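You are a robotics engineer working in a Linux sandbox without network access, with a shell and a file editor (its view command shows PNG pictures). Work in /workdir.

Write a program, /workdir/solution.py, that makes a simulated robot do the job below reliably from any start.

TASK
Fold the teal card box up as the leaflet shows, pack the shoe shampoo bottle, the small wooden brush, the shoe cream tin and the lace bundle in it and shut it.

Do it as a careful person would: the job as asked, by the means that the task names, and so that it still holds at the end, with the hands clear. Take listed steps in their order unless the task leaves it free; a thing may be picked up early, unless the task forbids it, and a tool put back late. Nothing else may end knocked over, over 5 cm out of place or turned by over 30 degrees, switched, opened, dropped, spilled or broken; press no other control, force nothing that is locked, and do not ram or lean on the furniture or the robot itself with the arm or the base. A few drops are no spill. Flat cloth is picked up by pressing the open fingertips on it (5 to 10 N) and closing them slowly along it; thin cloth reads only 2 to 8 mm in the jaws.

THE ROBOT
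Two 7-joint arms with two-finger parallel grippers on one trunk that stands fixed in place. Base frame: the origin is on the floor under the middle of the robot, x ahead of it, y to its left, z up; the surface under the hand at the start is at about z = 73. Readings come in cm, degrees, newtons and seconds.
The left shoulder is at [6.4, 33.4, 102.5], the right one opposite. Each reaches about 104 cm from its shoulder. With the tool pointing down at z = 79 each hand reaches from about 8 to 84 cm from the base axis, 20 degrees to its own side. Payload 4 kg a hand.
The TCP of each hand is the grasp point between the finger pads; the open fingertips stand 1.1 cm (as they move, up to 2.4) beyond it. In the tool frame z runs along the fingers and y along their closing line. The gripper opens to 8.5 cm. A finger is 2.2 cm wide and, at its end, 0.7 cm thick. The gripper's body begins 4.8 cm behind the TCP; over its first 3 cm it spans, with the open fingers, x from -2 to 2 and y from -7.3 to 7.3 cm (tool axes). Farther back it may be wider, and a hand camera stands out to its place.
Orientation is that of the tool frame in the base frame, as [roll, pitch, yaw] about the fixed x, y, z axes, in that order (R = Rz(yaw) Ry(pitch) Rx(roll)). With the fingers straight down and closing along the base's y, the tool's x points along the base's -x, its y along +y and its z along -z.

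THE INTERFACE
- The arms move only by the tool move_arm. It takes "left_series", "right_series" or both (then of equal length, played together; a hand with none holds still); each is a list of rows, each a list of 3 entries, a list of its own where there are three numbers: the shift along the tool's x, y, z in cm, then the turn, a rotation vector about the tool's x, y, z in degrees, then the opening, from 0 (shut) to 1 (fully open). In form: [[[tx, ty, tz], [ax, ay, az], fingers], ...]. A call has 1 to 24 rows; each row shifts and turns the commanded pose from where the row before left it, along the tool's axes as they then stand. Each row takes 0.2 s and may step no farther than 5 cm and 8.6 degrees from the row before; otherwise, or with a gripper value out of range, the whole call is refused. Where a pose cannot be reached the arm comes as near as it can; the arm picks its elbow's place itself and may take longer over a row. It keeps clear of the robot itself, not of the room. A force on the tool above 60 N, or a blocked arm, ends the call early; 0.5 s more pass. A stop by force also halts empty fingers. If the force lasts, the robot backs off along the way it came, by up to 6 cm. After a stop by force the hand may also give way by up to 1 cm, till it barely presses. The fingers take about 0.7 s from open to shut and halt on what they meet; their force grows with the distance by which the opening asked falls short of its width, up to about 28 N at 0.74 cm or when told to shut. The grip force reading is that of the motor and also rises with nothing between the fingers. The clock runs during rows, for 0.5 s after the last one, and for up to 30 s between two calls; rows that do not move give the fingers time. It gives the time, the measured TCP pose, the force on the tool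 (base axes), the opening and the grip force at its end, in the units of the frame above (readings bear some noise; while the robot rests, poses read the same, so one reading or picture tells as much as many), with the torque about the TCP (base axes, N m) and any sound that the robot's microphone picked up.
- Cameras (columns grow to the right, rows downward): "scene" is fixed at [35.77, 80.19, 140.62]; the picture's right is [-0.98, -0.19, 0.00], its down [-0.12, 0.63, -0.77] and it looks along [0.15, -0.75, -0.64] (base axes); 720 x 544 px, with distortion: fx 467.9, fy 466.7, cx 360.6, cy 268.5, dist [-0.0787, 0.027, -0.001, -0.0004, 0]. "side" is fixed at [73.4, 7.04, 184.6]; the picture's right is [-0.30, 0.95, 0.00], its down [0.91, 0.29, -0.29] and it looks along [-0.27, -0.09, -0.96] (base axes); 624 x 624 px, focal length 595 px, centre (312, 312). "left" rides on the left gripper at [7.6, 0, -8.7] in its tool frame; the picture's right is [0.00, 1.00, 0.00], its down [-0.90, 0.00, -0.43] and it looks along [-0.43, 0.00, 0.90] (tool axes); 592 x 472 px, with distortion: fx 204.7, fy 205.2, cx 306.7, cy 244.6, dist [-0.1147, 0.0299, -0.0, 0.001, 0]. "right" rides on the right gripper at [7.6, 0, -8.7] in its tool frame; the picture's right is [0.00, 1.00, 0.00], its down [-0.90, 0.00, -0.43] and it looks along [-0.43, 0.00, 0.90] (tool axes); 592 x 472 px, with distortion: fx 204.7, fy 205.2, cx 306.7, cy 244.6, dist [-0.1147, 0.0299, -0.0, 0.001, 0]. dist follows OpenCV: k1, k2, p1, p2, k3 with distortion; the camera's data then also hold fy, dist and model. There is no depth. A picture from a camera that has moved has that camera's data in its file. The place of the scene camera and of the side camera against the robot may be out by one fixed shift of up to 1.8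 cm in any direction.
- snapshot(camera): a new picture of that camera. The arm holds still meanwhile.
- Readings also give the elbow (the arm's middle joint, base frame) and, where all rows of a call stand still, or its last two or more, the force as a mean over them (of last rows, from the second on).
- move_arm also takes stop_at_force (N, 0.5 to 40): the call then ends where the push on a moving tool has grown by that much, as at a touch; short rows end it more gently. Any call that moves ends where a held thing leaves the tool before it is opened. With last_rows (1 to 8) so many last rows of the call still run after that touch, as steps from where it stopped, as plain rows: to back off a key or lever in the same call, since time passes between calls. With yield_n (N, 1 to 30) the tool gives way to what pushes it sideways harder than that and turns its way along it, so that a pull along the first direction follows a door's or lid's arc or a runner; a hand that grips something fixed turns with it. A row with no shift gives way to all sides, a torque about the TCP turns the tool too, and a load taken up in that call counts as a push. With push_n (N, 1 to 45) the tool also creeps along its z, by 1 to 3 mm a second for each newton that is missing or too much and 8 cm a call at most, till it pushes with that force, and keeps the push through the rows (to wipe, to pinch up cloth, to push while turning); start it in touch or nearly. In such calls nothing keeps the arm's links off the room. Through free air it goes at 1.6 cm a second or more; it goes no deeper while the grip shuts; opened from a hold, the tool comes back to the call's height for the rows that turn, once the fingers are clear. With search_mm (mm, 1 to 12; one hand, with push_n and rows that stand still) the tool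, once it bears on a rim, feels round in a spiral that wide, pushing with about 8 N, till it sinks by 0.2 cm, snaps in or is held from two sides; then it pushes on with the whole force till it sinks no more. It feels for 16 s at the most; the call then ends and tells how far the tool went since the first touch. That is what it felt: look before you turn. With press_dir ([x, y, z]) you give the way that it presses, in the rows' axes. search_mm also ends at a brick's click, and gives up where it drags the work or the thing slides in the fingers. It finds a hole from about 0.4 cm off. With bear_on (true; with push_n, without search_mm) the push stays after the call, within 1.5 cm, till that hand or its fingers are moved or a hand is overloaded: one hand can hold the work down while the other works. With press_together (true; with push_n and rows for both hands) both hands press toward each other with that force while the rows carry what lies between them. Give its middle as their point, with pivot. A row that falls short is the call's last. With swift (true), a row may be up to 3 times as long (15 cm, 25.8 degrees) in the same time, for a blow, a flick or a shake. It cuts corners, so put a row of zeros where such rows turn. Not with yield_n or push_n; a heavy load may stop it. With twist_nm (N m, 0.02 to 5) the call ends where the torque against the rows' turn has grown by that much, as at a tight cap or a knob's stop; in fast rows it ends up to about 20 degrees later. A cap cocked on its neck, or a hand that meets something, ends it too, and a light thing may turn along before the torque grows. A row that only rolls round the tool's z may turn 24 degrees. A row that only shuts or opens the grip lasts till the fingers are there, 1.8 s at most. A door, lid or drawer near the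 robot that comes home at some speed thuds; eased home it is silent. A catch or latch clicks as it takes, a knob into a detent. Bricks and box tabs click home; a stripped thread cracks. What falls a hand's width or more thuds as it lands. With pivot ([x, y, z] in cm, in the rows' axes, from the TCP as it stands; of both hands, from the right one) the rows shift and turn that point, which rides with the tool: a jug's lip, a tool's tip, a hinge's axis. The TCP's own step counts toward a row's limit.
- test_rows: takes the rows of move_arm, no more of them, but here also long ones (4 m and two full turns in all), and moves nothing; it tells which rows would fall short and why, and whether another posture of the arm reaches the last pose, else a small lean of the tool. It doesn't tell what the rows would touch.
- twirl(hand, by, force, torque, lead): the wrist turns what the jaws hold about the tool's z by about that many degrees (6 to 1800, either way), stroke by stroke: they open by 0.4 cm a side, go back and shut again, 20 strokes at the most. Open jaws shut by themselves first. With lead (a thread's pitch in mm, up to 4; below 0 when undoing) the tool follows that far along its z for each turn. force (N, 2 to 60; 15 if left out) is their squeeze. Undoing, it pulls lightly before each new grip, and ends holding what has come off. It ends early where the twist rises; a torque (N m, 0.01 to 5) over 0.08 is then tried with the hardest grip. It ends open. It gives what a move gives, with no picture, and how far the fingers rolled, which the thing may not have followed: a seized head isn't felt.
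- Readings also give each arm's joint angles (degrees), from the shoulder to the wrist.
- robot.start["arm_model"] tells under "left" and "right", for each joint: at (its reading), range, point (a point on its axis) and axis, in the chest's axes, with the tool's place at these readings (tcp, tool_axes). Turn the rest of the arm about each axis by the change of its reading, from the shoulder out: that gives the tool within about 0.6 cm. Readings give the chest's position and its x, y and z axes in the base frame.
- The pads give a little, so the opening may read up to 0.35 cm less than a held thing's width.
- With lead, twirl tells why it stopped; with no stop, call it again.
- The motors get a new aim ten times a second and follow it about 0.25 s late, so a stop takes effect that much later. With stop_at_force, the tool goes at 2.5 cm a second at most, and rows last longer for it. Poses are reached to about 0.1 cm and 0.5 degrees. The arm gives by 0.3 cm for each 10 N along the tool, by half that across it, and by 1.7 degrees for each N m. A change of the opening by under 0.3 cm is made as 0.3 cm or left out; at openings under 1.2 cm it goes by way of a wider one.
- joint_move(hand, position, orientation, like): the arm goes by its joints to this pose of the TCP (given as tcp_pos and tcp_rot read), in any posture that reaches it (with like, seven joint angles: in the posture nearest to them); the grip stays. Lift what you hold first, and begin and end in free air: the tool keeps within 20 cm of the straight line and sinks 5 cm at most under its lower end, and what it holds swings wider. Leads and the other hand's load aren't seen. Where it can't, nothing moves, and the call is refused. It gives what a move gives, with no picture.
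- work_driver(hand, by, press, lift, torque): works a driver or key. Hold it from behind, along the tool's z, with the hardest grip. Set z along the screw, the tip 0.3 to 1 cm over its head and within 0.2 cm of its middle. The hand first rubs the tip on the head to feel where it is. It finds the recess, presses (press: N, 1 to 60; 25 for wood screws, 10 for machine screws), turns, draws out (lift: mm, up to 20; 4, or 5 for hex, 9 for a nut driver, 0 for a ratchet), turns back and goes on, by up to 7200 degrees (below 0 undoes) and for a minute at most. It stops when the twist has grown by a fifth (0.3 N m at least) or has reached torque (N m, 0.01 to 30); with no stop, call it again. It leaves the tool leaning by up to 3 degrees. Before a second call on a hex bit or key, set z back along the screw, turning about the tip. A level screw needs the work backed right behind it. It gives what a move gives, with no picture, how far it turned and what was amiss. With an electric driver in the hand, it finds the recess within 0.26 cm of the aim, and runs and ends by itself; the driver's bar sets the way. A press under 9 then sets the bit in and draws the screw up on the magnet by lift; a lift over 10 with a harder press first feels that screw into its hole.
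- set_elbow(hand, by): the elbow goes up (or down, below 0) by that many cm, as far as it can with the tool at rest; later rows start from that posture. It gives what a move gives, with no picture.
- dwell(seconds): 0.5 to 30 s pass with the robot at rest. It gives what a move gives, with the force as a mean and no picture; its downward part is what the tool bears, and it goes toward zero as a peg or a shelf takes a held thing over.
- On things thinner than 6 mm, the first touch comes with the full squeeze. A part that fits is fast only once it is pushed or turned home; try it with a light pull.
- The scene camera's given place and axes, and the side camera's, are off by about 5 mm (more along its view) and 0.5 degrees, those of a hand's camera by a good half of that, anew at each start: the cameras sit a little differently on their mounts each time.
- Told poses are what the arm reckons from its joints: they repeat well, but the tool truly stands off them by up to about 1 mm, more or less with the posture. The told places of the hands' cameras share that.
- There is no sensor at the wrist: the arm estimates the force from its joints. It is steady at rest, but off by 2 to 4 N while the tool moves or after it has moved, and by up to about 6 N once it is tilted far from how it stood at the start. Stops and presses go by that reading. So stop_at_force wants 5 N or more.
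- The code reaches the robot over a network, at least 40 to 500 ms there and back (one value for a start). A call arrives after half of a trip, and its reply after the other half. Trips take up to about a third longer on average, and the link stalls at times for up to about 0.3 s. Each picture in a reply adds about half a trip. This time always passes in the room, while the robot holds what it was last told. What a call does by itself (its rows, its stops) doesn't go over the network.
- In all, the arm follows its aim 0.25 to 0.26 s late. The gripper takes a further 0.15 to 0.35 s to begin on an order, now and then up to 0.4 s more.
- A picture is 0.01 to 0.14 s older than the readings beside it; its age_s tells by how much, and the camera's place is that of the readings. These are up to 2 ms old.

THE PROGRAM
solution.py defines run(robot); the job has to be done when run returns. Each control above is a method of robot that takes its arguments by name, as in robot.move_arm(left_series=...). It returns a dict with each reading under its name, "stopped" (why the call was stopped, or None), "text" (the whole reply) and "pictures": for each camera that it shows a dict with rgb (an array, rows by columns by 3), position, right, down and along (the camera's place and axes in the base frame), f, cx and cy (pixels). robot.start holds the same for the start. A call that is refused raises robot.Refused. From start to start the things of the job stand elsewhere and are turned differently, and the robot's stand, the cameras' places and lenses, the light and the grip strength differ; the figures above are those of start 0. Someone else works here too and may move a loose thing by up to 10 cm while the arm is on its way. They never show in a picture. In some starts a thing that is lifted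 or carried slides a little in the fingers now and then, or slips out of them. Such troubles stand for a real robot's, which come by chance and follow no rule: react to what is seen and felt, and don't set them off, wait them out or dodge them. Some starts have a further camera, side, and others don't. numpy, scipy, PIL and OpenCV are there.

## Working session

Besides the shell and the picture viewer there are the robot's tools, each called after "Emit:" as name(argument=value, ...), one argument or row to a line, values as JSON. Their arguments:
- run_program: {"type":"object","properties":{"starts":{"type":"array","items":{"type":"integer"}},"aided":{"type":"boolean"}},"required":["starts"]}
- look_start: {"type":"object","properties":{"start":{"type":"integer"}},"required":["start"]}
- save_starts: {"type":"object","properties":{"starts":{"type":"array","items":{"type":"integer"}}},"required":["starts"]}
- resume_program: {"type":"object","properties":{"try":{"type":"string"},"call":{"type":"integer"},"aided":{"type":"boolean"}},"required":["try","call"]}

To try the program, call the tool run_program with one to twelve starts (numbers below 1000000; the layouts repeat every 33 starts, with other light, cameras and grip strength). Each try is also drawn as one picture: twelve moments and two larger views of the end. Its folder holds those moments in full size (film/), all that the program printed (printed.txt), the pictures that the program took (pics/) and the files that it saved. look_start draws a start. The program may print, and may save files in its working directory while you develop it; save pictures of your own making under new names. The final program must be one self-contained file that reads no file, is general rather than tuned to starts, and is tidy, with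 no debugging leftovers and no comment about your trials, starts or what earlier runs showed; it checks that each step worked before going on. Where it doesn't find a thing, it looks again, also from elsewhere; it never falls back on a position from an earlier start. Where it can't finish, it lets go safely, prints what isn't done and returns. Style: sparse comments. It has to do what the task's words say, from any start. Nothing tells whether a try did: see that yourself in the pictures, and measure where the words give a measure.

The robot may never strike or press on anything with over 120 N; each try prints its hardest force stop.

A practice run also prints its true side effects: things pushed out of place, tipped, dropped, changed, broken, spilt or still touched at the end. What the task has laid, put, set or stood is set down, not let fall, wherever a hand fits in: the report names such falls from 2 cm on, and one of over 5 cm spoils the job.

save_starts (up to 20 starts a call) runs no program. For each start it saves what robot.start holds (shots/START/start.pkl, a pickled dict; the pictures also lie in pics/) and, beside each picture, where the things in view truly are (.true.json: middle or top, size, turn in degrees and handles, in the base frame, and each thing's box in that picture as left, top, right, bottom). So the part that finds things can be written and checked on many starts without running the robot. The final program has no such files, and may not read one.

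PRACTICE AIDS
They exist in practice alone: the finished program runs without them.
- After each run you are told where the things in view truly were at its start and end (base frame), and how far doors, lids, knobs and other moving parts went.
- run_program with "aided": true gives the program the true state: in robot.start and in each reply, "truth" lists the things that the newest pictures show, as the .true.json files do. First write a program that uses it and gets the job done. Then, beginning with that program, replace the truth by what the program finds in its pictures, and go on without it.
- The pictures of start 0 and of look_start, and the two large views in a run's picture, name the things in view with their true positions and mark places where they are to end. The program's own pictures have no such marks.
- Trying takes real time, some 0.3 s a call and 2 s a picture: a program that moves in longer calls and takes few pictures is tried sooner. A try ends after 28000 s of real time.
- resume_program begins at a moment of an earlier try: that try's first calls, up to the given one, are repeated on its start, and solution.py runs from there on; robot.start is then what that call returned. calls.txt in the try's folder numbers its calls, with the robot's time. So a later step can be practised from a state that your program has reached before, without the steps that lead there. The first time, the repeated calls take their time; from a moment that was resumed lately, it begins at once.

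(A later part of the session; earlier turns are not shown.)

Emit:
run_program(
  starts=[215,216,217,220,221,222],
)

```text
start 215: the program ran to its end; ended at 849 s after 369 calls; force stops 0; side effects: none; picture: runs/064_start215/film.png
truly, at the start (base frame, cm): teal card box middle [56.0, 23.3, 73.1], turned 177.0 degrees; shoe shampoo bottle middle [71.7, -29.3, 74.4], turned -104.0 degrees; teal card box inside top [56.0, 23.2, 73.3], turned 177.0 degrees; small wooden brush middle [65.3, -27.5, 74.5], turned -109.0 degrees; shoe cream tin middle [58.6, -25.6, 74.4], turned -106.0 degrees; lace bundle middle [51.9, -23.8, 74.3], turned -102.0 degrees; teal card box back wall middle [55.3, 11.3, 73.1], turned to -0.0 degrees (shut 90.0, open 0.0); teal card box lid middle [54.6, -0.3, 73.1], turned to 0.0 degrees (shut 90.0, open 0.0); teal card box right back ear middle [42.3, 12.4, 73.1], turned to 0.0 degrees (shut 90.0, open 0.0); cream goods tray middle [62.0, -26.6, 73.6], turned -106.0 degrees; teal card box right lid wing middle [42.6, 0.1, 73.1], turned to 0.0 degrees (shut 90.0, open 0.0); teal card box left back ear middle [68.3, 10.8, 73.1], turned to 0.0 degrees (shut 90.0, open 0.0); teal card box left lid wing middle [66.5, -1.3, 73.1], turned to 0.0 degrees (shut 90.0, open 0.0); teal card box lid flap middle [53.9, -11.3, 73.1], turned to 0.0 degrees (shut 90.0, open 0.0); teal card box right side middle [42.9, 24.1, 73.1], turned to 0.0 degrees (shut 90.0, open 0.0); teal card box left side middle [69.0, 22.6, 73.1], turned to 0.0 degrees (shut 90.0, open 0.0)
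truly, at the end (base frame, cm): teal card box middle [50.5, 2.9, 73.1], turned -1.0 degrees; shoe shampoo bottle middle [44.9, 1.3, 74.3], turned -91.0 degrees; teal card box inside top [50.5, 3.1, 73.3], turned -1.0 degrees; small wooden brush middle [56.3, 1.2, 74.4], turned -91.0 degrees; shoe cream tin middle [50.5, 8.1, 74.3], turned -26.0 degrees; lace bundle middle [50.6, 0.3, 74.2], turned -90.0 degrees; teal card box wall top middle [50.4, -6.0, 79.0], turned to 80.4 degrees (shut 90.0, open 0.0); teal card box front wall middle [50.4, -6.3, 76.1], turned to 89.6 degrees (shut 90.0, open 0.0); teal card box left front ear middle [43.1, -5.9, 76.1], turned to 89.6 degrees (shut 90.0, open 0.0); teal card box inner wall middle [50.4, -5.6, 76.2], turned to 98.8 degrees (shut 90.0, open 0.0); teal card box lid flap middle [50.4, -5.1, 76.3], turned to 87.2 degrees (shut 90.0, open 0.0); teal card box right front ear middle [57.6, -6.0, 76.1], turned to 89.6 degrees (shut 90.0, open 0.0); teal card box lid middle [50.5, 3.6, 78.9], turned to 92.6 degrees (shut 90.0, open 0.0); cream goods tray middle [62.0, -26.6, 73.6], turned -106.0 degrees; teal card box left lid wing middle [41.0, 3.4, 76.6], turned to 94.9 degrees (shut 90.0, open 0.0); teal card box left side middle [40.3, 3.0, 76.1], turned to 89.4 degrees (shut 90.0, open 0.0)
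truly, parts that move: teal card box back wall turns from 90 (shut) to 0 (open) degrees: -0 at the start, -3.1 to 90.4 on the way, 87.5 at the end; teal card box lid turns from 90 (shut) to 0 (open) degrees: 0 at the start, -1 to 92.6 on the way, 92.6 at the end; teal card box right back ear turns from 90 (shut) to 0 (open) degrees: 0 at the start, -48 to 150.5 on the way, 89.4 at the end; teal card box right lid wing turns from 90 (shut) to 0 (open) degrees: 0 at the start, 0 to 160.8 on the way, 94.9 at the end; teal card box left back ear turns from 90 (shut) to 0 (open) degrees: 0 at the start, -56.9 to 150 on the way, 89.6 at the end; teal card box left lid wing turns from 90 (shut) to 0 (open) degrees: 0 at the start, -0.3 to 160.5 on the way, 94.9 at the end; teal card box lid flap turns from 90 (shut) to 0 (open) degrees: 0 at the start, 0 to 102.8 on the way, 87.2 at the end; teal card box right side turns from 90 (shut) to 0 (open) degrees: 0 at the start, -2 to 151.7 on the way, 89.4 at the end

start 216: the program ran to its end; ended at 850 s after 387 calls; force stops 0; side effects: none; picture: runs/064_start216/film.png
truly, at the start (base frame, cm): teal card box middle [58.4, 20.2, 73.1], turned 146.0 degrees; shoe shampoo bottle middle [59.1, -34.1, 74.4], turned 125.0 degrees; teal card box inside top [58.3, 20.1, 73.3], turned 146.0 degrees; small wooden brush middle [64.5, -30.4, 74.5], turned 120.0 degrees; shoe cream tin middle [70.4, -26.6, 74.4], turned 123.0 degrees; lace bundle middle [76.2, -22.9, 74.3], turned 127.0 degrees; teal card box back wall middle [51.6, 10.2, 73.1], turned to -0.0 degrees (shut 90.0, open 0.0); teal card box right back ear middle [41.0, 17.8, 73.1], turned to 0.0 degrees (shut 90.0, open 0.0); teal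 card box left back ear middle [62.6, 3.2, 73.1], turned to 0.0 degrees (shut 90.0, open 0.0); teal card box lid middle [45.2, 0.6, 73.1], turned to -0.0 degrees (shut 90.0, open 0.0); teal card box right side middle [47.6, 27.5, 73.1], turned to 0.0 degrees (shut 90.0, open 0.0); teal card box left side middle [69.2, 12.9, 73.1], turned to 0.0 degrees (shut 90.0, open 0.0); teal card box right lid wing middle [35.0, 7.1, 73.1], turned to 0.0 degrees (shut 90.0, open 0.0); cream goods tray middle [67.4, -28.6, 73.6], turned 123.0 degrees; teal card box left lid wing middle [54.9, -6.4, 73.1], turned to 0.0 degrees (shut 90.0, open 0.0); teal card box front wall middle [65.2, 30.2, 73.1], turned to -0.0 degrees (shut 90.0, open 0.0)
truly, at the end (base frame, cm): teal card box middle [49.5, 2.8, 73.1], turned -1.0 degrees; shoe shampoo bottle middle [44.1, 1.4, 74.3], turned -91.0 degrees; teal card box inside top [49.5, 2.9, 73.3], turned -1.0 degrees; small wooden brush middle [55.3, 0.9, 74.4], turned -91.0 degrees; shoe cream tin middle [49.5, 7.9, 74.3], turned -154.0 degrees; lace bundle middle [49.6, 0.0, 74.2], turned -91.0 degrees; teal card box wall top middle [49.4, -6.1, 79.0], turned to 81.6 degrees (shut 90.0, open 0.0); teal card box front wall middle [49.4, -6.4, 76.1], turned to 89.6 degrees (shut 90.0, open 0.0); teal card box inner wall middle [49.4, -5.7, 76.2], turned to 97.6 degrees (shut 90.0, open 0.0); teal card box left front ear middle [42.1, -6.0, 76.1], turned to 89.6 degrees (shut 90.0, open 0.0); teal card box lid flap middle [49.4, -5.4, 76.2], turned to 89.2 degrees (shut 90.0, open 0.0); teal card box right front ear middle [56.6, -6.2, 76.1], turned to 89.6 degrees (shut 90.0, open 0.0); teal card box lid middle [49.5, 3.3, 78.8], turned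 to 91.0 degrees (shut 90.0, open 0.0); teal card box left lid wing middle [40.0, 3.1, 76.5], turned to 94.6 degrees (shut 90.0, open 0.0); teal card box left side middle [39.3, 2.9, 76.1], turned to 89.3 degrees (shut 90.0, open 0.0); teal card box right lid wing middle [59.0, 2.8, 76.5], turned to 94.2 degrees (shut 90.0, open 0.0)
truly, parts that move: teal card box back wall turns from 90 (shut) to 0 (open) degrees: -0 at the start, -3.1 to 90.4 on the way, 90 at the end; teal card box right back ear turns from 90 (shut) to 0 (open) degrees: 0 at the start, -48.1 to 150.6 on the way, 89.9 at the end; teal card box left back ear turns from 90 (shut) to 0 (open) degrees: 0 at the start, -59 to 150.2 on the way, 89.6 at the end; teal card box lid turns from 90 (shut) to 0 (open) degrees: -0 at the start, -1 to 91 on the way, 91 at the end; teal card box right side turns from 90 (shut) to 0 (open) degrees: 0 at the start, -0.2 to 151.7 on the way, 89.3 at the end; teal card box left side turns from 90 (shut) to 0 (open) degrees: 0 at the start, 0 to 154.5 on the way, 89.3 at the end; teal card box right lid wing turns from 90 (shut) to 0 (open) degrees: 0 at the start, 0 to 159.4 on the way, 94.2 at the end; teal card box left lid wing turns from 90 (shut) to 0 (open) degrees: 0 at the start, -0.9 to 159.9 on the way, 94.6 at the end

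start 217: the program ran to its end; ended at 753 s after 409 calls; force stops 1, the hardest at 82 N; side effects: none; picture: runs/064_start217/film.png
truly, at the start (base frame, cm): teal card box middle [61.6, 23.5, 73.1], turned 155.0 degrees; shoe shampoo bottle middle [62.3, -20.8, 74.4], turned 11.0 degrees; teal card box inside top [61.5, 23.4, 73.3], turned 155.0 degrees; small wooden brush middle [63.4, -27.3, 74.5], turned 6.0 degrees; shoe cream tin middle [64.5, -34.2, 74.4], turned 9.0 degrees; lace bundle middle [65.5, -41.0, 74.3], turned 13.0 degrees; teal card box back wall middle [56.6, 12.6, 73.1], turned to -0.0 degrees (shut 90.0, open 0.0); teal card box lid middle [51.8, 2.1, 73.1], turned to 0.0 degrees (shut 90.0, open 0.0); cream goods tray middle [63.9, -30.7, 73.6], turned 9.0 degrees; teal card box lid flap middle [47.2, -8.0, 73.1], turned to -0.0 degrees (shut 90.0, open 0.0); teal card box right back ear middle [44.9, 18.3, 73.1], turned to 0.0 degrees (shut 90.0, open 0.0); teal card box right lid wing middle [40.7, 6.7, 73.1], turned to 0.0 degrees (shut 90.0, open 0.0); teal card box left back ear middle [68.6, 7.4, 73.1], turned to 0.0 degrees (shut 90.0, open 0.0); teal card box left lid wing middle [62.5, -3.2, 73.1], turned to 0.0 degrees (shut 90.0, open 0.0); teal card box right side middle [49.7, 29.0, 73.1], turned to 0.0 degrees (shut 90.0, open 0.0); teal card box left side middle [73.5, 18.1, 73.1], turned to 0.0 degrees (shut 90.0, open 0.0)
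truly, at the end (base frame, cm): teal card box middle [50.5, 3.4, 73.1], turned 1.0 degrees; shoe shampoo bottle middle [45.0, 3.4, 74.3], turned 91.0 degrees; teal card box inside top [50.5, 3.5, 73.3], turned 1.0 degrees; small wooden brush middle [56.3, 1.9, 74.4], turned 92.0 degrees; shoe cream tin middle [50.4, 8.7, 74.3], turned 101.0 degrees; lace bundle middle [50.7, 0.8, 74.2], turned 91.0 degrees; teal card box wall top middle [50.7, -5.5, 79.0], turned to 76.4 degrees (shut 90.0, open 0.0); teal card box left front ear middle [43.5, -5.7, 76.1], turned to 89.6 degrees (shut 90.0, open 0.0); teal card box front wall middle [50.7, -5.8, 76.1], turned to 89.7 degrees (shut 90.0, open 0.0); teal card box inner wall middle [50.7, -5.1, 76.3], turned to 102.7 degrees (shut 90.0, open 0.0); teal card box lid flap middle [50.7, -4.8, 76.1], turned to 89.0 degrees (shut 90.0, open 0.0); teal card box right front ear middle [58.0, -5.3, 76.1], turned to 89.6 degrees (shut 90.0, open 0.0); teal card box lid middle [50.5, 3.8, 78.8], turned to 91.2 degrees (shut 90.0, open 0.0); teal card box left lid wing middle [41.0, 3.3, 76.5], turned to 93.8 degrees (shut 90.0, open 0.0); teal card box left side middle [40.3, 3.1, 76.1], turned to 89.4 degrees (shut 90.0, open 0.0); cream goods tray middle [63.9, -30.7, 73.6], turned 9.0 degrees
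truly, parts that move: teal card box back wall turns from 90 (shut) to 0 (open) degrees: -0 at the start, -3 to 90.4 on the way, 90 at the end; teal card box lid turns from 90 (shut) to 0 (open) degrees: 0 at the start, -0.8 to 91.2 on the way, 91.2 at the end; teal card box lid flap turns from 90 (shut) to 0 (open) degrees: -0 at the start, -0 to 104 on the way, 89 at the end; teal card box right back ear turns from 90 (shut) to 0 (open) degrees: 0 at the start, -43 to 150.4 on the way, 89.9 at the end; teal card box right lid wing turns from 90 (shut) to 0 (open) degrees: 0 at the start, 0 to 157.6 on the way, 92.9 at the end; teal card box left back ear turns from 90 (shut) to 0 (open) degrees: 0 at the start, -47.9 to 149.7 on the way, 89.6 at the end; teal card box left lid wing turns from 90 (shut) to 0 (open) degrees: 0 at the start, -0.6 to 159.1 on the way, 93.8 at the end; teal card box right side turns from 90 (shut) to 0 (open) degrees: 0 at the start, -0.2 to 150.5 on the way, 89.4 at the end
lock the front wall: stopped in row 5 (right hand): the force on the tool passed its limit at 82 N (the readings are from after the stop); the commanded pose is now the measured one

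start 220: the program ran to its end; ended at 779 s after 374 calls; force stops 0; side effects: none; picture: runs/064_start220/film.png
truly, at the start (base frame, cm): teal card box middle [52.6, 9.8, 73.1], turned 168.0 degrees; shoe shampoo bottle middle [64.4, -32.3, 74.4], turned 10.0 degrees; teal card box inside top [52.5, 9.6, 73.3], turned 168.0 degrees; small wooden brush middle [65.4, -38.8, 74.5], turned 5.0 degrees; shoe cream tin middle [66.4, -45.7, 74.4], turned 8.0 degrees; lace bundle middle [67.4, -52.5, 74.3], turned 12.0 degrees; teal card box back wall middle [50.1, -2.1, 73.1], turned to -0.0 degrees (shut 90.0, open 0.0); teal card box left side middle [65.4, 7.1, 73.1], turned to 0.0 degrees (shut 90.0, open 0.0); teal card box lid flap middle [45.6, -24.2, 73.1], turned to 0.0 degrees (shut 90.0, open 0.0); teal card box front wall middle [55.0, 21.6, 73.1], turned to -0.0 degrees (shut 90.0, open 0.0); cream goods tray middle [65.9, -42.1, 73.6], turned 8.0 degrees; teal card box left back ear middle [63.0, -4.4, 73.1], turned to 0.0 degrees (shut 90.0, open 0.0); teal card box right side middle [39.8, 12.4, 73.1], turned to 0.0 degrees (shut 90.0, open 0.0); teal card box wall top middle [55.6, 24.8, 73.1], turned to -0.0 degrees (shut 90.0, open 0.0); teal card box right back ear middle [37.4, 0.9, 73.1], turned to 0.0 degrees (shut 90.0, open 0.0); teal card box left front ear middle [67.7, 18.7, 73.1], turned to -0.0 degrees (shut 90.0, open 0.0)
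truly, at the end (base frame, cm): teal card box middle [53.8, 3.4, 73.1], turned 2.0 degrees; teal card box inside top [53.8, 3.5, 73.3], turned 2.0 degrees; small wooden brush middle [59.6, 1.9, 74.4], turned 92.0 degrees; shoe cream tin middle [53.7, 8.6, 74.3], turned 112.0 degrees; lace bundle middle [54.2, 0.6, 74.2], turned 92.0 degrees; teal card box wall top middle [54.1, -5.5, 79.0], turned to 80.6 degrees (shut 90.0, open 0.0); teal card box left front ear middle [46.9, -5.7, 76.1], turned to 89.6 degrees (shut 90.0, open 0.0); teal card box front wall middle [54.1, -5.8, 76.1], turned to 89.6 degrees (shut 90.0, open 0.0); teal card box inner wall middle [54.1, -5.1, 76.2], turned to 98.6 degrees (shut 90.0, open 0.0); teal card box lid flap middle [54.1, -4.8, 76.3], turned to 89.6 degrees (shut 90.0, open 0.0); teal card box left lid wing middle [44.3, 3.2, 76.6], turned to 94.6 degrees (shut 90.0, open 0.0); teal card box lid middle [53.8, 3.9, 78.9], turned to 90.6 degrees (shut 90.0, open 0.0); teal card box left side middle [43.7, 3.0, 76.1], turned to 89.3 degrees (shut 90.0, open 0.0); teal card box right front ear middle [61.4, -5.2, 76.1], turned to 89.6 degrees (shut 90.0, open 0.0); teal card box right lid wing middle [63.3, 3.8, 76.6], turned to 95.8 degrees (shut 90.0, open 0.0); teal card box right side middle [64.0, 3.7, 76.1], turned to 89.3 degrees (shut 90.0, open 0.0)
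truly, parts that move: teal card box back wall turns from 90 (shut) to 0 (open) degrees: -0 at the start, -3 to 90.4 on the way, 90 at the end; teal card box left side turns from 90 (shut) to 0 (open) degrees: 0 at the start, 0 to 154.8 on the way, 89.3 at the end; teal card box lid flap turns from 90 (shut) to 0 (open) degrees: 0 at the start, 0 to 103.1 on the way, 89.6 at the end; teal card box front wall turns from 90 (shut) to 0 (open) degrees: -0 at the start, -0 to 90.5 on the way, 89.6 at the end; teal card box left back ear turns from 90 (shut) to 0 (open) degrees: 0 at the start, -59.1 to 149.4 on the way, 89.6 at the end; teal card box right side turns from 90 (shut) to 0 (open) degrees: 0 at the start, 0 to 149.7 on the way, 89.3 at the end; teal card box wall top turns from 90 (shut) to 0 (open) degrees: -0 at the start, -0.2 to 82.7 on the way, 80.6 at the end; teal card box right back ear turns from 90 (shut) to 0 (open) degrees: 0 at the start, -39.9 to 150.5 on the way, 89.9 at the end

start 221: the program ran to its end; ended at 736 s after 369 calls; force stops 0; side effects: none; picture: runs/064_start221/film.png
truly, at the start (base frame, cm): teal card box middle [66.1, 24.6, 73.1], turned 18.0 degrees; shoe shampoo bottle middle [70.9, -15.2, 74.4], turned -2.0 degrees; teal card box inside top [66.0, 24.7, 73.3], turned 18.0 degrees; small wooden brush middle [70.6, -21.8, 74.5], turned -7.0 degrees; shoe cream tin middle [70.1, -28.8, 74.4], turned -4.0 degrees; lace bundle middle [69.6, -35.6, 74.3], turned 0.0 degrees; teal card box left side middle [53.7, 20.5, 73.1], turned to 0.0 degrees (shut 90.0, open 0.0); teal card box left back ear middle [50.0, 31.7, 73.1], turned to 0.0 degrees (shut 90.0, open 0.0); teal card box left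 front ear middle [57.4, 9.3, 73.1], turned to -0.0 degrees (shut 90.0, open 0.0); teal card box back wall middle [62.3, 36.0, 73.1], turned to -0.0 degrees (shut 90.0, open 0.0); teal card box front wall middle [69.9, 13.1, 73.1], turned to -0.0 degrees (shut 90.0, open 0.0); teal card box wall top middle [70.9, 10.0, 73.1], turned to -0.0 degrees (shut 90.0, open 0.0); cream goods tray middle [70.3, -25.2, 73.6], turned -4.0 degrees; teal card box left lid wing middle [47.2, 43.6, 73.1], turned to 0.0 degrees (shut 90.0, open 0.0); teal card box inner wall middle [71.9, 7.0, 73.1], turned to 0.0 degrees (shut 90.0, open 0.0); teal card box lid middle [58.7, 47.0, 73.1], turned to 0.0 degrees (shut 90.0, open 0.0)
truly, at the end (base frame, cm): teal card box middle [54.6, 3.5, 73.1], turned 1.0 degrees; shoe shampoo bottle middle [49.6, 3.9, 74.3], turned 93.0 degrees; teal card box inside top [54.6, 3.7, 73.3], turned 1.0 degrees; small wooden brush middle [60.8, 1.9, 74.4], turned 91.0 degrees; shoe cream tin middle [54.9, 8.8, 74.3], turned 82.0 degrees; lace bundle middle [55.2, 0.8, 74.2], turned 90.0 degrees; teal card box wall top middle [54.7, -5.4, 79.0], turned to 83.7 degrees (shut 90.0, open 0.0); teal card box left front ear middle [47.5, -5.4, 76.1], turned to 89.6 degrees (shut 90.0, open 0.0); teal card box front wall middle [54.7, -5.7, 76.1], turned to 89.5 degrees (shut 90.0, open 0.0); teal card box inner wall middle [54.7, -5.0, 76.2], turned to 95.5 degrees (shut 90.0, open 0.0); teal card box lid flap middle [54.7, -4.5, 75.8], turned to 85.6 degrees (shut 90.0, open 0.0); teal card box right front ear middle [62.0, -5.2, 76.1], turned to 89.6 degrees (shut 90.0, open 0.0); teal card box lid middle [54.6, 4.2, 78.6], turned to 94.2 degrees (shut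 90.0, open 0.0); teal card box left side middle [44.5, 3.4, 76.1], turned to 89.6 degrees (shut 90.0, open 0.0); teal card box left lid wing middle [45.1, 3.8, 76.3], turned to 94.6 degrees (shut 90.0, open 0.0); cream goods tray middle [70.3, -25.2, 73.6], turned -4.0 degrees
truly, parts that move: teal card box left side turns from 90 (shut) to 0 (open) degrees: 0 at the start, -1.1 to 150.2 on the way, 89.6 at the end; teal card box left back ear turns from 90 (shut) to 0 (open) degrees: 0 at the start, -41.7 to 150.4 on the way, 89.7 at the end; teal card box left front ear turns from 90 (shut) to 0 (open) degrees: -0 at the start, -41.8 to 151.1 on the way, 89.6 at the end; teal card box back wall turns from 90 (shut) to 0 (open) degrees: -0 at the start, -1.9 to 90.4 on the way, 87.4 at the end; teal card box front wall turns from 90 (shut) to 0 (open) degrees: -0 at the start, -0.9 to 90.4 on the way, 89.5 at the end; teal card box wall top turns from 90 (shut) to 0 (open) degrees: -0 at the start, -0.6 to 86.4 on the way, 83.7 at the end; teal card box left lid wing turns from 90 (shut) to 0 (open) degrees: 0 at the start, -1.6 to 160.7 on the way, 94.6 at the end; teal card box inner wall turns from 90 (shut) to 0 (open) degrees: 0 at the start, 0 to 130.1 on the way, 95.5 at the end

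start 222: the program ran to its end; ended at 725 s after 375 calls; force stops 0; side effects: none; picture: runs/064_start222/film.png
truly, at the start (base frame, cm): teal card box middle [52.6, 26.6, 73.1], turned -27.0 degrees; shoe shampoo bottle middle [72.4, -32.2, 74.4], turned -106.0 degrees; teal card box inside top [52.7, 26.8, 73.3], turned -27.0 degrees; small wooden brush middle [66.1, -30.2, 74.5], turned -111.0 degrees; shoe cream tin middle [59.4, -28.0, 74.4], turned -108.0 degrees; lace bundle middle [52.9, -25.9, 74.3], turned -104.0 degrees; teal card box inner wall middle [44.3, 10.1, 73.1], turned to 0.0 degrees (shut 90.0, open 0.0); teal card box wall top middle [45.7, 12.9, 73.1], turned to -0.0 degrees (shut 90.0, open 0.0); teal card box front wall middle [47.2, 15.8, 73.1], turned to -0.0 degrees (shut 90.0, open 0.0); cream goods tray middle [62.9, -29.2, 73.6], turned -108.0 degrees; teal card box right front ear middle [59.0, 10.2, 73.1], turned to -0.0 degrees (shut 90.0, open 0.0); teal card box left front ear middle [35.6, 22.0, 73.1], turned to -0.0 degrees (shut 90.0, open 0.0); teal card box right side middle [64.3, 20.7, 73.1], turned to 0.0 degrees (shut 90.0, open 0.0); teal card box left side middle [40.9, 32.5, 73.1], turned to 0.0 degrees (shut 90.0, open 0.0); teal card box back wall middle [58.0, 37.4, 73.1], turned to -0.0 degrees (shut 90.0, open 0.0)
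truly, at the end (base frame, cm): teal card box middle [51.8, 3.7, 73.1], turned -3.0 degrees; shoe shampoo bottle middle [46.3, 2.5, 74.3], turned -94.0 degrees; teal card box inside top [51.8, 3.9, 73.3], turned -3.0 degrees; small wooden brush middle [57.5, 1.9, 74.4], turned -93.0 degrees; shoe cream tin middle [52.2, 9.0, 74.3], turned -28.0 degrees; lace bundle middle [51.9, 1.2, 74.2], turned -93.0 degrees; teal card box wall top middle [51.3, -5.1, 79.0], turned to 81.8 degrees (shut 90.0, open 0.0); teal card box left front ear middle [44.1, -4.7, 76.1], turned to 89.6 degrees (shut 90.0, open 0.0); teal card box front wall middle [51.3, -5.5, 76.1], turned to 89.6 degrees (shut 90.0, open 0.0); teal card box inner wall middle [51.3, -4.7, 76.2], turned to 97.4 degrees (shut 90.0, open 0.0); teal card box lid flap middle [51.3, -4.4, 76.2], turned to 89.3 degrees (shut 90.0, open 0.0); teal card box right front ear middle [58.5, -5.5, 76.1], turned to 89.6 degrees (shut 90.0, open 0.0); teal card box lid middle [51.8, 4.2, 78.8], turned to 90.9 degrees (shut 90.0, open 0.0); teal card box left lid wing middle [42.3, 4.4, 76.5], turned to 95.3 degrees (shut 90.0, open 0.0); teal card box left side middle [41.6, 4.3, 76.1], turned to 89.3 degrees (shut 90.0, open 0.0); cream goods tray middle [62.9, -29.2, 73.6], turned -108.0 degrees
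truly, parts that move: teal card box inner wall turns from 90 (shut) to 0 (open) degrees: 0 at the start, 0 to 132.3 on the way, 97.4 at the end; teal card box wall top turns from 90 (shut) to 0 (open) degrees: -0 at the start, -0.7 to 84.7 on the way, 81.8 at the end; teal card box front wall turns from 90 (shut) to 0 (open) degrees: -0 at the start, -0.4 to 90.5 on the way, 89.6 at the end; teal card box right front ear turns from 90 (shut) to 0 (open) degrees: -0 at the start, -51.2 to 149.2 on the way, 89.6 at the end; teal card box left front ear turns from 90 (shut) to 0 (open) degrees: -0 at the start, -41.5 to 150.5 on the way, 89.6 at the end; teal card box right side turns from 90 (shut) to 0 (open) degrees: 0 at the start, 0 to 152.5 on the way, 89.3 at the end; teal card box left side turns from 90 (shut) to 0 (open) degrees: 0 at the start, 0 to 150.1 on the way, 89.3 at the end; teal card box back wall turns from 90 (shut) to 0 (open) degrees: -0 at the start, -1.2 to 90.4 on the way, 90 at the end
```

```bash
cd /workdir; head -c 600 runs/064_start217/calls.txt; echo; grep -n -i "stop\|82" runs/064_start217/calls.txt | head; ls runs/064_start217; ls runs/064_start220/pics/*.png | tail -5; ls runs/064_start217/pics/*.png | wc -l
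```

```text
1 6.2 s move_arm
2 7.8 s move_arm
3 7.9 s snapshot
4 8.1 s snapshot
5 13.5 s move_arm
6 14.9 s move_arm
7 15.0 s snapshot
8 15.2 s snapshot
9 18.8 s joint_move
10 20.2 s joint_move
11 23.8 s move_arm
12 23.9 s snapshot
13 24.0 s snapshot
14 25.1 s move_arm
15 26.5 s move_arm
16 31.1 s move_arm
17 32.5 s move_arm
18 32.6 s snapshot
19 32.7 s snapshot
20 34.6 s move_arm
21 34.7 s snapshot
22 34.8 s snapshot
23 36.1 s move_arm
24 37.5 s move_arm
25 41.7 s move_arm
26 43.1 s move_arm
27 43.1 s snapshot
28 43.3 s snapshot
29 45.0 s move_arm
30 45.1 s snapshot
31 45.2 s snapshot
32 46.3 s move_arm
3
60:60 82.5 s move_arm
82:82 118.4 s snapshot
182:182 323.1 s move_arm
282:282 507.3 s snapshot
318:318 582.8 s move_arm
319:319 582.9 s snapshot
380:380 682.2 s move_arm
382:382 683.7 s snapshot
calls.txt
film
film.png
pics
printed.txt
solution.py
runs/064_start220/pics/392_right.png
runs/064_start220/pics/396_left.png
runs/064_start220/pics/397_right.png
runs/064_start220/pics/423_left.png
runs/064_start220/pics/424_right.png
82
```

View /workdir/runs/064_start220/film.png

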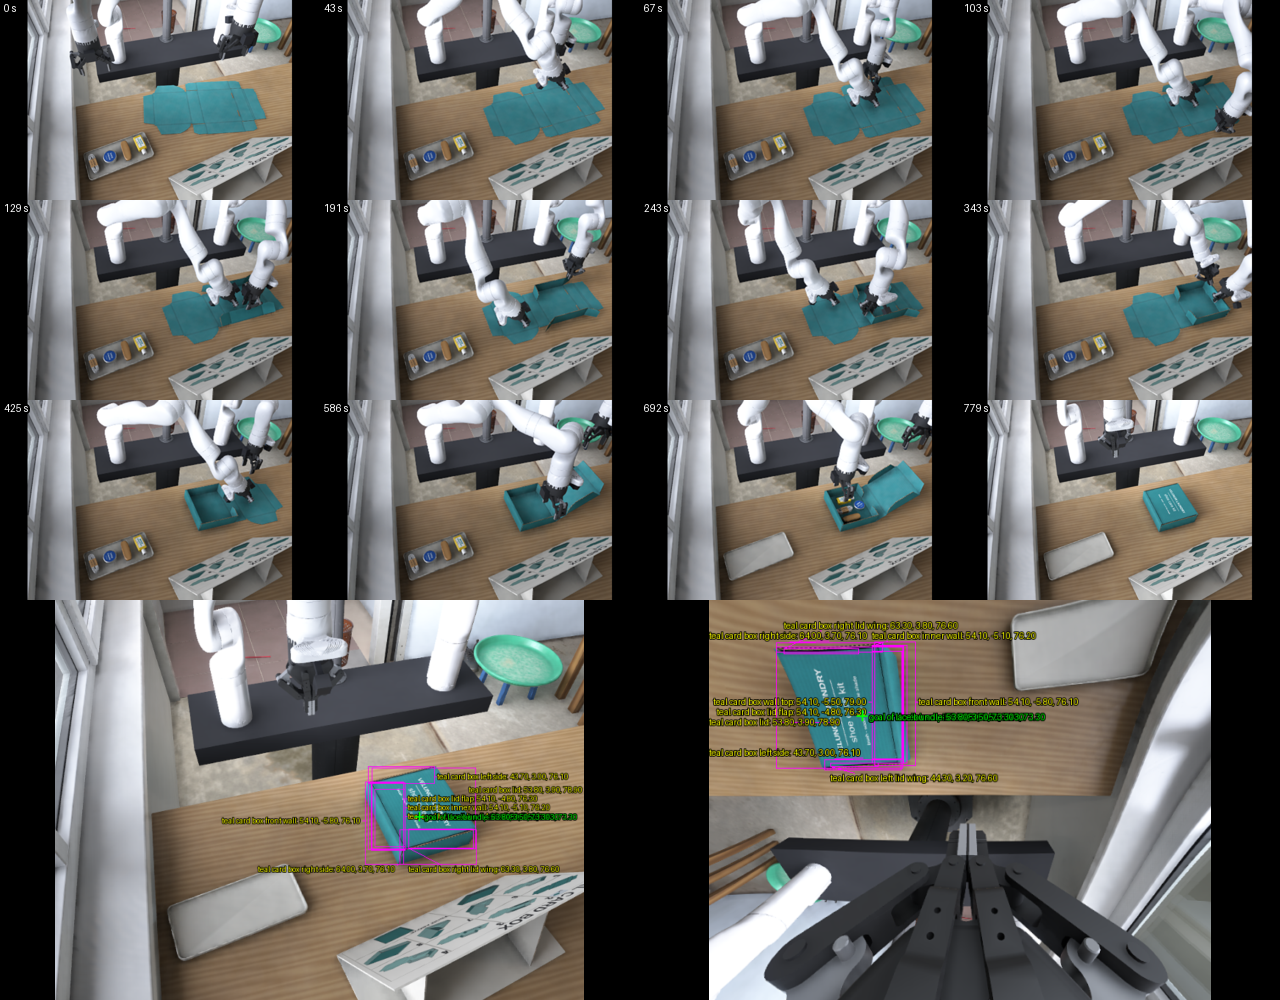

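```bash
cd /workdir && sed -n 170,262p runs/064_start217/calls.txt | awk '{printf "%s:%s:%s ", $1,$2,substr($4,1,4)}'; echo; ls runs/064_start217/pics/*.png | sed 's/.*\///; s/.png//' | tr '\n' ' '; ls runs/064_start217/film; cat dev/m2.py; sed -n 32,99p dev/trace.py
```

```text
170:295.2:move 171:295.3:snap 172:296.4:move 173:297.4:move 174:301.0:move 175:302.8:move 176:305.4:move 177:306.7:move 178:310.5:move 179:313.4:move 180:315.6:move 181:321.0:move 182:323.1:move 183:324.4:move 184:326.4:move 185:327.8:move 186:328.9:move 187:331.2:move 188:333.2:move 189:335.3:move 190:336.3:move 191:337.9:move 192:339.1:move 193:340.0:move 194:341.8:move 195:344.0:move 196:345.7:move 197:348.4:move 198:349.8:move 199:350.9:move 200:352.3:move 201:353.7:move 202:354.7:move 203:358.1:move 204:361.9:move 205:362.0:snap 206:363.8:move 207:364.0:snap 208:367.9:move 209:367.9:snap 210:370.3:move 211:370.4:snap 212:373.5:join 213:375.1:move 214:376.9:move 215:376.9:snap 216:378.0:move 217:379.6:move 218:385.1:move 219:390.4:move 220:393.4:move 221:394.8:move 222:396.2:move 223:396.3:snap 224:398.5:join 225:404.1:move 226:407.9:move 227:411.9:move 228:412.0:snap 229:413.5:move 230:415.1:move 231:416.5:move 232:417.5:move 233:418.4:move 234:418.5:snap 235:420.1:move 236:421.1:move 237:423.1:move 238:424.8:move 239:427.8:move 240:429.0:move 241:430.6:move 242:430.7:snap 243:431.8:move 244:433.6:move 245:436.9:move 246:438.9:move 247:440.1:move 248:443.5:move 249:444.3:move 250:449.9:dwel 251:452.7:move 252:455.2:move 253:455.3:snap 254:457.9:join 255:460.1:join 256:462.5:move 257:464.1:move 258:464.2:snap 259:465.7:move 260:467.3:move 261:468.7:move 262:469.7:move 
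000_left 000_right 000_scene 000_side 004_left 005_right 009_left 010_right 015_left 017_right 023_left 024_right 026_left 027_right 034_left 035_right 037_left 038_right 044_left 045_right 048_left 049_right 055_left 056_right 059_left 066_left 077_left 092_left 096_left 101_left 110_left 126_left 130_left 134_left 145_left 149_left 159_left 161_left 166_left 176_left 179_left 189_left 191_left 196_left 204_left 242_left 244_left 246_left 248_left 252_left 261_left 267_left 273_left 282_left 294_left 299_left 305_left 313_left 325_left 327_left 331_left 340_left 358_left 359_right 363_right 365_right 371_left 377_right 380_right 387_left 393_right 396_right 402_left 409_right 412_right 418_left 424_right 426_right 431_left 432_right 457_left 458_right 00_0s.png
01_24s.png
02_60s.png
03_83s.png
04_126s.png
05_164s.png
06_238s.png
07_301s.png
08_420s.png
09_518s.png
10_682s.png
11_753s.png


def run(robot):
    job = spied(robot, Packer)
    try:
        if not RESUME: job.survey()
        if job.box.folds['back'] < 20: job.fold()
        job.fill()
        job.close()
    except (Trouble, Enough) as e:
        print('GAVE UP', e)
    finish(job)
    job.leave(); job.arms.picture('scene'); log('END' + changes())
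def changes():
    out = ''
    for k, n in TRUE.items():
        if n in SPY.now and abs(SPY.now[n]['now'] - SPY.last.get(k, 0)) > 1.5:
            SPY.last[k] = SPY.now[n]['now']; out += ' %s=%.0f' % (AB[k], SPY.last[k])
    b = SPY.now.get('teal card box')
    if b:
        v = np.array([*b['centre'], b['yaw'] / 4, b['tilt'] / 4])
        if abs(v - SPY.last.get('box', 0)).max() > 0.25:
            SPY.last['box'] = v; out += ' [%.1f %.1f %.1f y%.0f t%.0f]' % (*b['centre'], b['yaw'], b['tilt'])
    return out
def true_yaw():
    d = SPY.now; b = d['teal card box']; c = np.array(b['centre'][:2]); ys = []
    for n, off in (('front wall', 90), ('back wall', -90), ('left side', 180), ('right side', 0)):
        if n in d:
            v = np.array(d[n]['pivot'][:2]) - c; ys.append(wrap(math.degrees(math.atan2(v[1], v[0])) + off - b['yaw']))
    return b['yaw'] + (0.7 * np.mean(ys) if ys else 0)
_move0, _look0, _att0, _view0 = Arms.move, Bench.look, Bench.attempt, Bench.view
def _move(self, paths, *a, **k):
    who = caller()
    try: _move0(self, paths, *a, **k)
    finally:
        s = ''; box = SPY.job.box if SPY.job and SPY.job.box else Frame(0, 0, 0)
        for h in HANDS:
            F = self.force(h) @ box.axes
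            if h in paths or abs(F).max() > 45:
                s += ' %s(%.1f %.1f %.2f|%.0f %.0f %.0f|w%.1f)' % (h[0], *box.local(self.actual(h).tip), *F, self.width(h))
        log(who + s + changes())
_plan0 = Arms.plan
def _plan(self, stages, height):
    r = _plan0(self, stages, height)
    if r[1] < 2.3 or len(stages) > 1: log('  plan %s gap %.1f' % ([''.join(h[0] for h in g) for g in stages], r[1]))
    return r
Arms.plan = _plan
LOOKS = []
def _look(self, *hands, **k):
    who = caller(); before = self.box; n0 = SPY.n; t0 = time.process_time()
    try:
        r = _look0(self, *hands, **k)
    except Trouble:
        log('LOOK FAILED %s %s' % (who, changes())); raise
    finally:
        LOOKS.append(dict(n=n0, hands=hands, k={a: b for a, b in k.items() if a != 'earlier'}, box=(*before.origin[:2], before.yaw, dict(before.folds)), cor=dict(self.corrections), latched=self.latched, truth=SPY.now))
        pickle.dump(LOOKS, open('looks.pkl', 'wb'))
    b = self.box; s = ''
    if 'teal card box' in SPY.now:
        s = 'err %.2f %.2f %.1f' % (*(b.origin[:2] - SPY.now['teal card box']['centre'][:2]), wrap(b.yaw - true_yaw()))
        s += ''.join(' %s%+.0f' % (AB[p], b.folds[p] - SPY.now[n]['now']) for p, n in TRUE.items() if n in SPY.now and abs(b.folds[p] - SPY.now[n]['now']) > 2.5)
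    log('LOOK %s %s seen %.0f sh %.2f wr %.3f db %.2f %s cpu%.1f' % (who, (hands or 'x')[0][0], b.seen, b.share, b.wrong, b.doubt, s, time.process_time() - t0))
    return r
def state(job):
    d = {k: v for k, v in vars(job).items() if k not in ('robot', 'arms', 'box', 'tray', 'goods')}
    d['goods'] = {k: v and (*v.origin[:2], v.yaw, v.length, v.width, v.tumbled) for k, v in job.goods.items()}
    d['box'] = job.box and (*job.box.origin[:2], job.box.yaw, job.box.folds); d['tray'] = job.tray and (*job.tray.origin[:2], job.tray.yaw)
    d['aim'] = {h: vars(p) for h, p in job.arms.aim.items()}
    return d
STATES = {}; FAILS = []; MAXFAIL = 4
class Enough(Exception): pass
def _att(self, what, action, done, *a, **k):
    def act(count):
        STATES[SPY.n] = pickle.loads(pickle.dumps(state(self))); pickle.dump(STATES, open('states.pkl', 'wb'))
        log('== %s %d j3 %s' % (what, count, [round(self.arms.read[h + '_joint angles'][2]) for h in HANDS]))
        if count and 'straight' not in what:
            FAILS.append(what)
            if len(FAILS) > MAXFAIL: raise Enough(what)
        return action(count)
    return _att0(self, what, act, done, *a, **k)
Arms.move, Bench.look, Bench.attempt = _move, _look, _att
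```

```bash
cd /workdir && cat > solution.py <<'EOF'
def run(robot):
    s = robot.start
    for k in ('t', 'left_tcp_pos', 'left_wrist_force', 'left_width', 'right_tcp_pos', 'right_tcp_rot', 'right_wrist_force', 'stopped'):
        print(k, s.get(k))
    print([l for l in s.get('text', '').splitlines() if l.startswith(('heard', 'stopped'))])
EOF
```

```text
(no output)
```

Emit:
resume_program(
  try="064_start217",
  call=198,
  aided=true,
)

```text
start 217: the program ran to its end; ended at 350 s after 0 calls; force stops 1, the hardest at 82 N; side effects: care box inner is still touched; picture: runs/065_start217/film.png
truly, at the start (base frame, cm): teal card box middle [61.6, 23.5, 73.1], turned 155.0 degrees; shoe shampoo bottle middle [62.3, -20.8, 74.4], turned 11.0 degrees; teal card box inside top [61.5, 23.4, 73.3], turned 155.0 degrees; small wooden brush middle [63.4, -27.3, 74.5], turned 6.0 degrees; shoe cream tin middle [64.5, -34.2, 74.4], turned 9.0 degrees; lace bundle middle [65.5, -41.0, 74.3], turned 13.0 degrees; teal card box back wall middle [56.6, 12.6, 73.1], turned to -0.0 degrees (shut 90.0, open 0.0); teal card box lid middle [51.8, 2.1, 73.1], turned to 0.0 degrees (shut 90.0, open 0.0); cream goods tray middle [63.9, -30.7, 73.6], turned 9.0 degrees; teal card box lid flap middle [47.2, -8.0, 73.1], turned to -0.0 degrees (shut 90.0, open 0.0); teal card box right back ear middle [44.9, 18.3, 73.1], turned to 0.0 degrees (shut 90.0, open 0.0); teal card box right lid wing middle [40.7, 6.7, 73.1], turned to 0.0 degrees (shut 90.0, open 0.0); teal card box left back ear middle [68.6, 7.4, 73.1], turned to 0.0 degrees (shut 90.0, open 0.0); teal card box left lid wing middle [62.5, -3.2, 73.1], turned to 0.0 degrees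 (shut 90.0, open 0.0); teal card box right side middle [49.7, 29.0, 73.1], turned to 0.0 degrees (shut 90.0, open 0.0); teal card box left side middle [73.5, 18.1, 73.1], turned to 0.0 degrees (shut 90.0, open 0.0)
truly, at the end (base frame, cm): teal card box middle [51.8, 23.9, 73.2], turned 177.0 degrees; shoe shampoo bottle middle [62.3, -20.8, 74.4], turned 11.0 degrees; teal card box inside top [51.8, 23.7, 73.3], turned 177.0 degrees; small wooden brush middle [63.4, -27.3, 74.5], turned 6.0 degrees; shoe cream tin middle [64.5, -34.2, 74.4], turned 9.0 degrees; lace bundle middle [65.5, -41.0, 74.3], turned 13.0 degrees; teal card box right front ear middle [45.0, 33.1, 76.1], turned to 89.6 degrees (shut 90.0, open 0.0); teal card box wall top middle [52.3, 32.7, 79.0], turned to 78.7 degrees (shut 90.0, open 0.0); teal card box inner wall middle [52.3, 32.4, 76.2], turned to 100.5 degrees (shut 90.0, open 0.0); teal card box front wall middle [52.3, 33.1, 76.1], turned to 89.6 degrees (shut 90.0, open 0.0); teal card box left front ear middle [59.5, 32.3, 76.1], turned to 89.6 degrees (shut 90.0, open 0.0); teal card box right side middle [41.6, 24.5, 76.1], turned to 88.8 degrees (shut 90.0, open 0.0); teal card box left side middle [62.0, 23.3, 76.1], turned to 88.8 degrees (shut 90.0, open 0.0); teal card box right back ear middle [44.0, 15.2, 76.1], turned to 83.7 degrees (shut 90.0, open 0.0); teal card box left back ear middle [58.6, 14.4, 76.1], turned to 83.6 degrees (shut 90.0, open 0.0); teal card box back wall middle [51.1, 11.9, 73.2], turned to -0.2 degrees (shut 90.0, open 0.0)
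truly, parts that move: teal card box back wall turns from 90 (shut) to 0 (open) degrees: -0 at the start, -2.1 to 0.3 on the way, -0.2 at the end; teal card box lid turns from 90 (shut) to 0 (open) degrees: 0 at the start, 0 to 0.3 on the way, 0 at the end; teal card box lid flap turns from 90 (shut) to 0 (open) degrees: -0 at the start, -0 to -0 on the way, 0 at the end; teal card box right back ear turns from 90 (shut) to 0 (open) degrees: 0 at the start, -43 to 150.4 on the way, 83.7 at the end; teal card box right lid wing turns from 90 (shut) to 0 (open) degrees: 0 at the start, 0 to 0.1 on the way, 0.1 at the end; teal card box left back ear turns from 90 (shut) to 0 (open) degrees: 0 at the start, -47.9 to 149.7 on the way, 83.6 at the end; teal card box left lid wing turns from 90 (shut) to 0 (open) degrees: 0 at the start, 0 to 0 on the way, 0 at the end; teal card box right side turns from 90 (shut) to 0 (open) degrees: 0 at the start, -0.2 to 150.5 on the way, 88.8 at the end
t 349.8
left_tcp_pos [55.48, 32.41, 83.79]
left_wrist_force [-0.5, -0.8, 1.8]
left_width 6.03
right_tcp_pos [45.71, 31.1, 80.44]
right_tcp_rot [-157.9, -20.1, -6.5]
right_wrist_force [1.1, -1.6, 0.8]
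stopped None
[]
```

Emit:
resume_program(
  try="064_start217",
  call=196,
  aided=true,
)

```text
start 217: the program ran to its end; ended at 346 s after 0 calls; force stops 1, the hardest at 82 N; side effects: care box front is still touched; care box inner is still touched; picture: runs/066_start217/film.png
truly, at the start (base frame, cm): teal card box middle [61.6, 23.5, 73.1], turned 155.0 degrees; shoe shampoo bottle middle [62.3, -20.8, 74.4], turned 11.0 degrees; teal card box inside top [61.5, 23.4, 73.3], turned 155.0 degrees; small wooden brush middle [63.4, -27.3, 74.5], turned 6.0 degrees; shoe cream tin middle [64.5, -34.2, 74.4], turned 9.0 degrees; lace bundle middle [65.5, -41.0, 74.3], turned 13.0 degrees; teal card box back wall middle [56.6, 12.6, 73.1], turned to -0.0 degrees (shut 90.0, open 0.0); teal card box lid middle [51.8, 2.1, 73.1], turned to 0.0 degrees (shut 90.0, open 0.0); cream goods tray middle [63.9, -30.7, 73.6], turned 9.0 degrees; teal card box lid flap middle [47.2, -8.0, 73.1], turned to -0.0 degrees (shut 90.0, open 0.0); teal card box right back ear middle [44.9, 18.3, 73.1], turned to 0.0 degrees (shut 90.0, open 0.0); teal card box right lid wing middle [40.7, 6.7, 73.1], turned to 0.0 degrees (shut 90.0, open 0.0); teal card box left back ear middle [68.6, 7.4, 73.1], turned to 0.0 degrees (shut 90.0, open 0.0); teal card box left lid wing middle [62.5, -3.2, 73.1], turned to 0.0 degrees (shut 90.0, open 0.0); teal card box right side middle [49.7, 29.0, 73.1], turned to 0.0 degrees (shut 90.0, open 0.0); teal card box left side middle [73.5, 18.1, 73.1], turned to 0.0 degrees (shut 90.0, open 0.0)
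truly, at the end (base frame, cm): teal card box middle [51.8, 23.8, 73.2], turned 177.0 degrees; shoe shampoo bottle middle [62.3, -20.8, 74.4], turned 11.0 degrees; teal card box inside top [51.8, 23.6, 73.3], turned 177.0 degrees; small wooden brush middle [63.4, -27.3, 74.5], turned 6.0 degrees; shoe cream tin middle [64.5, -34.2, 74.4], turned 9.0 degrees; lace bundle middle [65.5, -41.0, 74.3], turned 13.0 degrees; teal card box inner wall middle [52.3, 32.3, 76.2], turned to 100.3 degrees (shut 90.0, open 0.0); teal card box front wall middle [52.3, 33.0, 76.1], turned to 89.7 degrees (shut 90.0, open 0.0); teal card box wall top middle [52.3, 32.7, 79.0], turned to 80.1 degrees (shut 90.0, open 0.0); teal card box right front ear middle [45.0, 33.1, 76.1], turned to 89.6 degrees (shut 90.0, open 0.0); teal card box left front ear middle [59.5, 32.2, 76.1], turned to 89.6 degrees (shut 90.0, open 0.0); teal card box right side middle [41.6, 24.4, 76.1], turned to 88.8 degrees (shut 90.0, open 0.0); teal card box left side middle [62.0, 23.2, 76.1], turned to 88.8 degrees (shut 90.0, open 0.0); teal card box right back ear middle [44.0, 15.1, 76.1], turned to 83.7 degrees (shut 90.0, open 0.0); teal card box left back ear middle [58.5, 14.3, 76.1], turned to 83.6 degrees (shut 90.0, open 0.0); teal card box back wall middle [51.1, 11.8, 73.2], turned to -0.3 degrees (shut 90.0, open 0.0)
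truly, parts that move: teal card box back wall turns from 90 (shut) to 0 (open) degrees: -0 at the start, -2.1 to 0.3 on the way, -0.3 at the end; teal card box lid turns from 90 (shut) to 0 (open) degrees: 0 at the start, 0 to 0.3 on the way, 0 at the end; teal card box lid flap turns from 90 (shut) to 0 (open) degrees: -0 at the start, -0 to -0 on the way, 0 at the end; teal card box right back ear turns from 90 (shut) to 0 (open) degrees: 0 at the start, -43 to 150.4 on the way, 83.7 at the end; teal card box right lid wing turns from 90 (shut) to 0 (open) degrees: 0 at the start, 0 to 0.1 on the way, 0.1 at the end; teal card box left back ear turns from 90 (shut) to 0 (open) degrees: 0 at the start, -47.9 to 149.7 on the way, 83.6 at the end; teal card box left lid wing turns from 90 (shut) to 0 (open) degrees: 0 at the start, 0 to 0 on the way, 0 at the end; teal card box right side turns from 90 (shut) to 0 (open) degrees: 0 at the start, -0.2 to 150.5 on the way, 88.8 at the end
t 345.7
left_tcp_pos [54.11, 32.52, 77.14]
left_wrist_force [2.0, 1.4, 0.9]
left_width 0.96
right_tcp_pos [45.67, 30.99, 80.41]
right_tcp_rot [-157.9, -20.0, -6.5]
right_wrist_force [-0.3, -3.2, 1.6]
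stopped stopped in row 5 (right hand): the force on the tool passed its limit at 82 N (the readings are from after the stop); the commanded pose is now the measured one
['heard: click, click', 'stopped in row 5 (right hand): the force on the tool passed its limit at 82 N (the readings are from after the stop); the commanded pose is now the measured one']
```

Emit:
resume_program(
  try="064_start217",
  call=197,
  aided=true,
)

```text
start 217: the program ran to its end; ended at 348 s after 0 calls; force stops 1, the hardest at 82 N; side effects: care box inner is still touched; picture: runs/067_start217/film.png
truly, at the start (base frame, cm): teal card box middle [61.6, 23.5, 73.1], turned 155.0 degrees; shoe shampoo bottle middle [62.3, -20.8, 74.4], turned 11.0 degrees; teal card box inside top [61.5, 23.4, 73.3], turned 155.0 degrees; small wooden brush middle [63.4, -27.3, 74.5], turned 6.0 degrees; shoe cream tin middle [64.5, -34.2, 74.4], turned 9.0 degrees; lace bundle middle [65.5, -41.0, 74.3], turned 13.0 degrees; teal card box back wall middle [56.6, 12.6, 73.1], turned to -0.0 degrees (shut 90.0, open 0.0); teal card box lid middle [51.8, 2.1, 73.1], turned to 0.0 degrees (shut 90.0, open 0.0); cream goods tray middle [63.9, -30.7, 73.6], turned 9.0 degrees; teal card box lid flap middle [47.2, -8.0, 73.1], turned to -0.0 degrees (shut 90.0, open 0.0); teal card box right back ear middle [44.9, 18.3, 73.1], turned to 0.0 degrees (shut 90.0, open 0.0); teal card box right lid wing middle [40.7, 6.7, 73.1], turned to 0.0 degrees (shut 90.0, open 0.0); teal card box left back ear middle [68.6, 7.4, 73.1], turned to 0.0 degrees (shut 90.0, open 0.0); teal card box left lid wing middle [62.5, -3.2, 73.1], turned to 0.0 degrees (shut 90.0, open 0.0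); teal card box right side middle [49.7, 29.0, 73.1], turned to 0.0 degrees (shut 90.0, open 0.0); teal card box left side middle [73.5, 18.1, 73.1], turned to 0.0 degrees (shut 90.0, open 0.0)
truly, at the end (base frame, cm): teal card box middle [51.8, 23.9, 73.2], turned 177.0 degrees; shoe shampoo bottle middle [62.3, -20.8, 74.4], turned 11.0 degrees; teal card box inside top [51.8, 23.7, 73.3], turned 177.0 degrees; small wooden brush middle [63.4, -27.3, 74.5], turned 6.0 degrees; shoe cream tin middle [64.5, -34.2, 74.4], turned 9.0 degrees; lace bundle middle [65.5, -41.0, 74.3], turned 13.0 degrees; teal card box inner wall middle [52.3, 32.4, 76.2], turned to 100.5 degrees (shut 90.0, open 0.0); teal card box front wall middle [52.3, 33.1, 76.1], turned to 89.6 degrees (shut 90.0, open 0.0); teal card box wall top middle [52.3, 32.7, 79.0], turned to 78.7 degrees (shut 90.0, open 0.0); teal card box left front ear middle [59.5, 32.3, 76.1], turned to 89.6 degrees (shut 90.0, open 0.0); teal card box right side middle [41.6, 24.5, 76.1], turned to 88.8 degrees (shut 90.0, open 0.0); teal card box left side middle [62.0, 23.3, 76.1], turned to 88.8 degrees (shut 90.0, open 0.0); teal card box right back ear middle [44.0, 15.2, 76.1], turned to 83.7 degrees (shut 90.0, open 0.0); teal card box left back ear middle [58.6, 14.4, 76.1], turned to 83.6 degrees (shut 90.0, open 0.0); teal card box back wall middle [51.1, 11.8, 73.2], turned to -0.2 degrees (shut 90.0, open 0.0); teal card box lid middle [50.5, 0.3, 73.1], turned to 0.2 degrees (shut 90.0, open 0.0)
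truly, parts that move: teal card box back wall turns from 90 (shut) to 0 (open) degrees: -0 at the start, -0.3 to -0 on the way, -0.2 at the end; teal card box lid turns from 90 (shut) to 0 (open) degrees: 0 at the start, 0 to 0.2 on the way, 0.2 at the end; teal card box lid flap turns from 90 (shut) to 0 (open) degrees: -0 at the start, -0 to -0 on the way, -0 at the end; teal card box right back ear turns from 90 (shut) to 0 (open) degrees: 0 at the start, 0 to 83.7 on the way, 83.7 at the end; teal card box right lid wing turns from 90 (shut) to 0 (open) degrees: 0 at the start, 0 to 0 on the way, 0 at the end; teal card box left back ear turns from 90 (shut) to 0 (open) degrees: 0 at the start, 0 to 83.6 on the way, 83.6 at the end; teal card box left lid wing turns from 90 (shut) to 0 (open) degrees: 0 at the start, 0 to 0 on the way, 0 at the end; teal card box right side turns from 90 (shut) to 0 (open) degrees: 0 at the start, 0 to 88.8 on the way, 88.8 at the end
t 348.4
left_tcp_pos [53.95, 32.56, 76.99]
left_wrist_force [0.8, 0.1, 2.0]
left_width 6.03
right_tcp_pos [45.69, 31.09, 80.44]
right_tcp_rot [-157.9, -20.1, -6.5]
right_wrist_force [1.1, -1.4, 1.2]
stopped None
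[]
```

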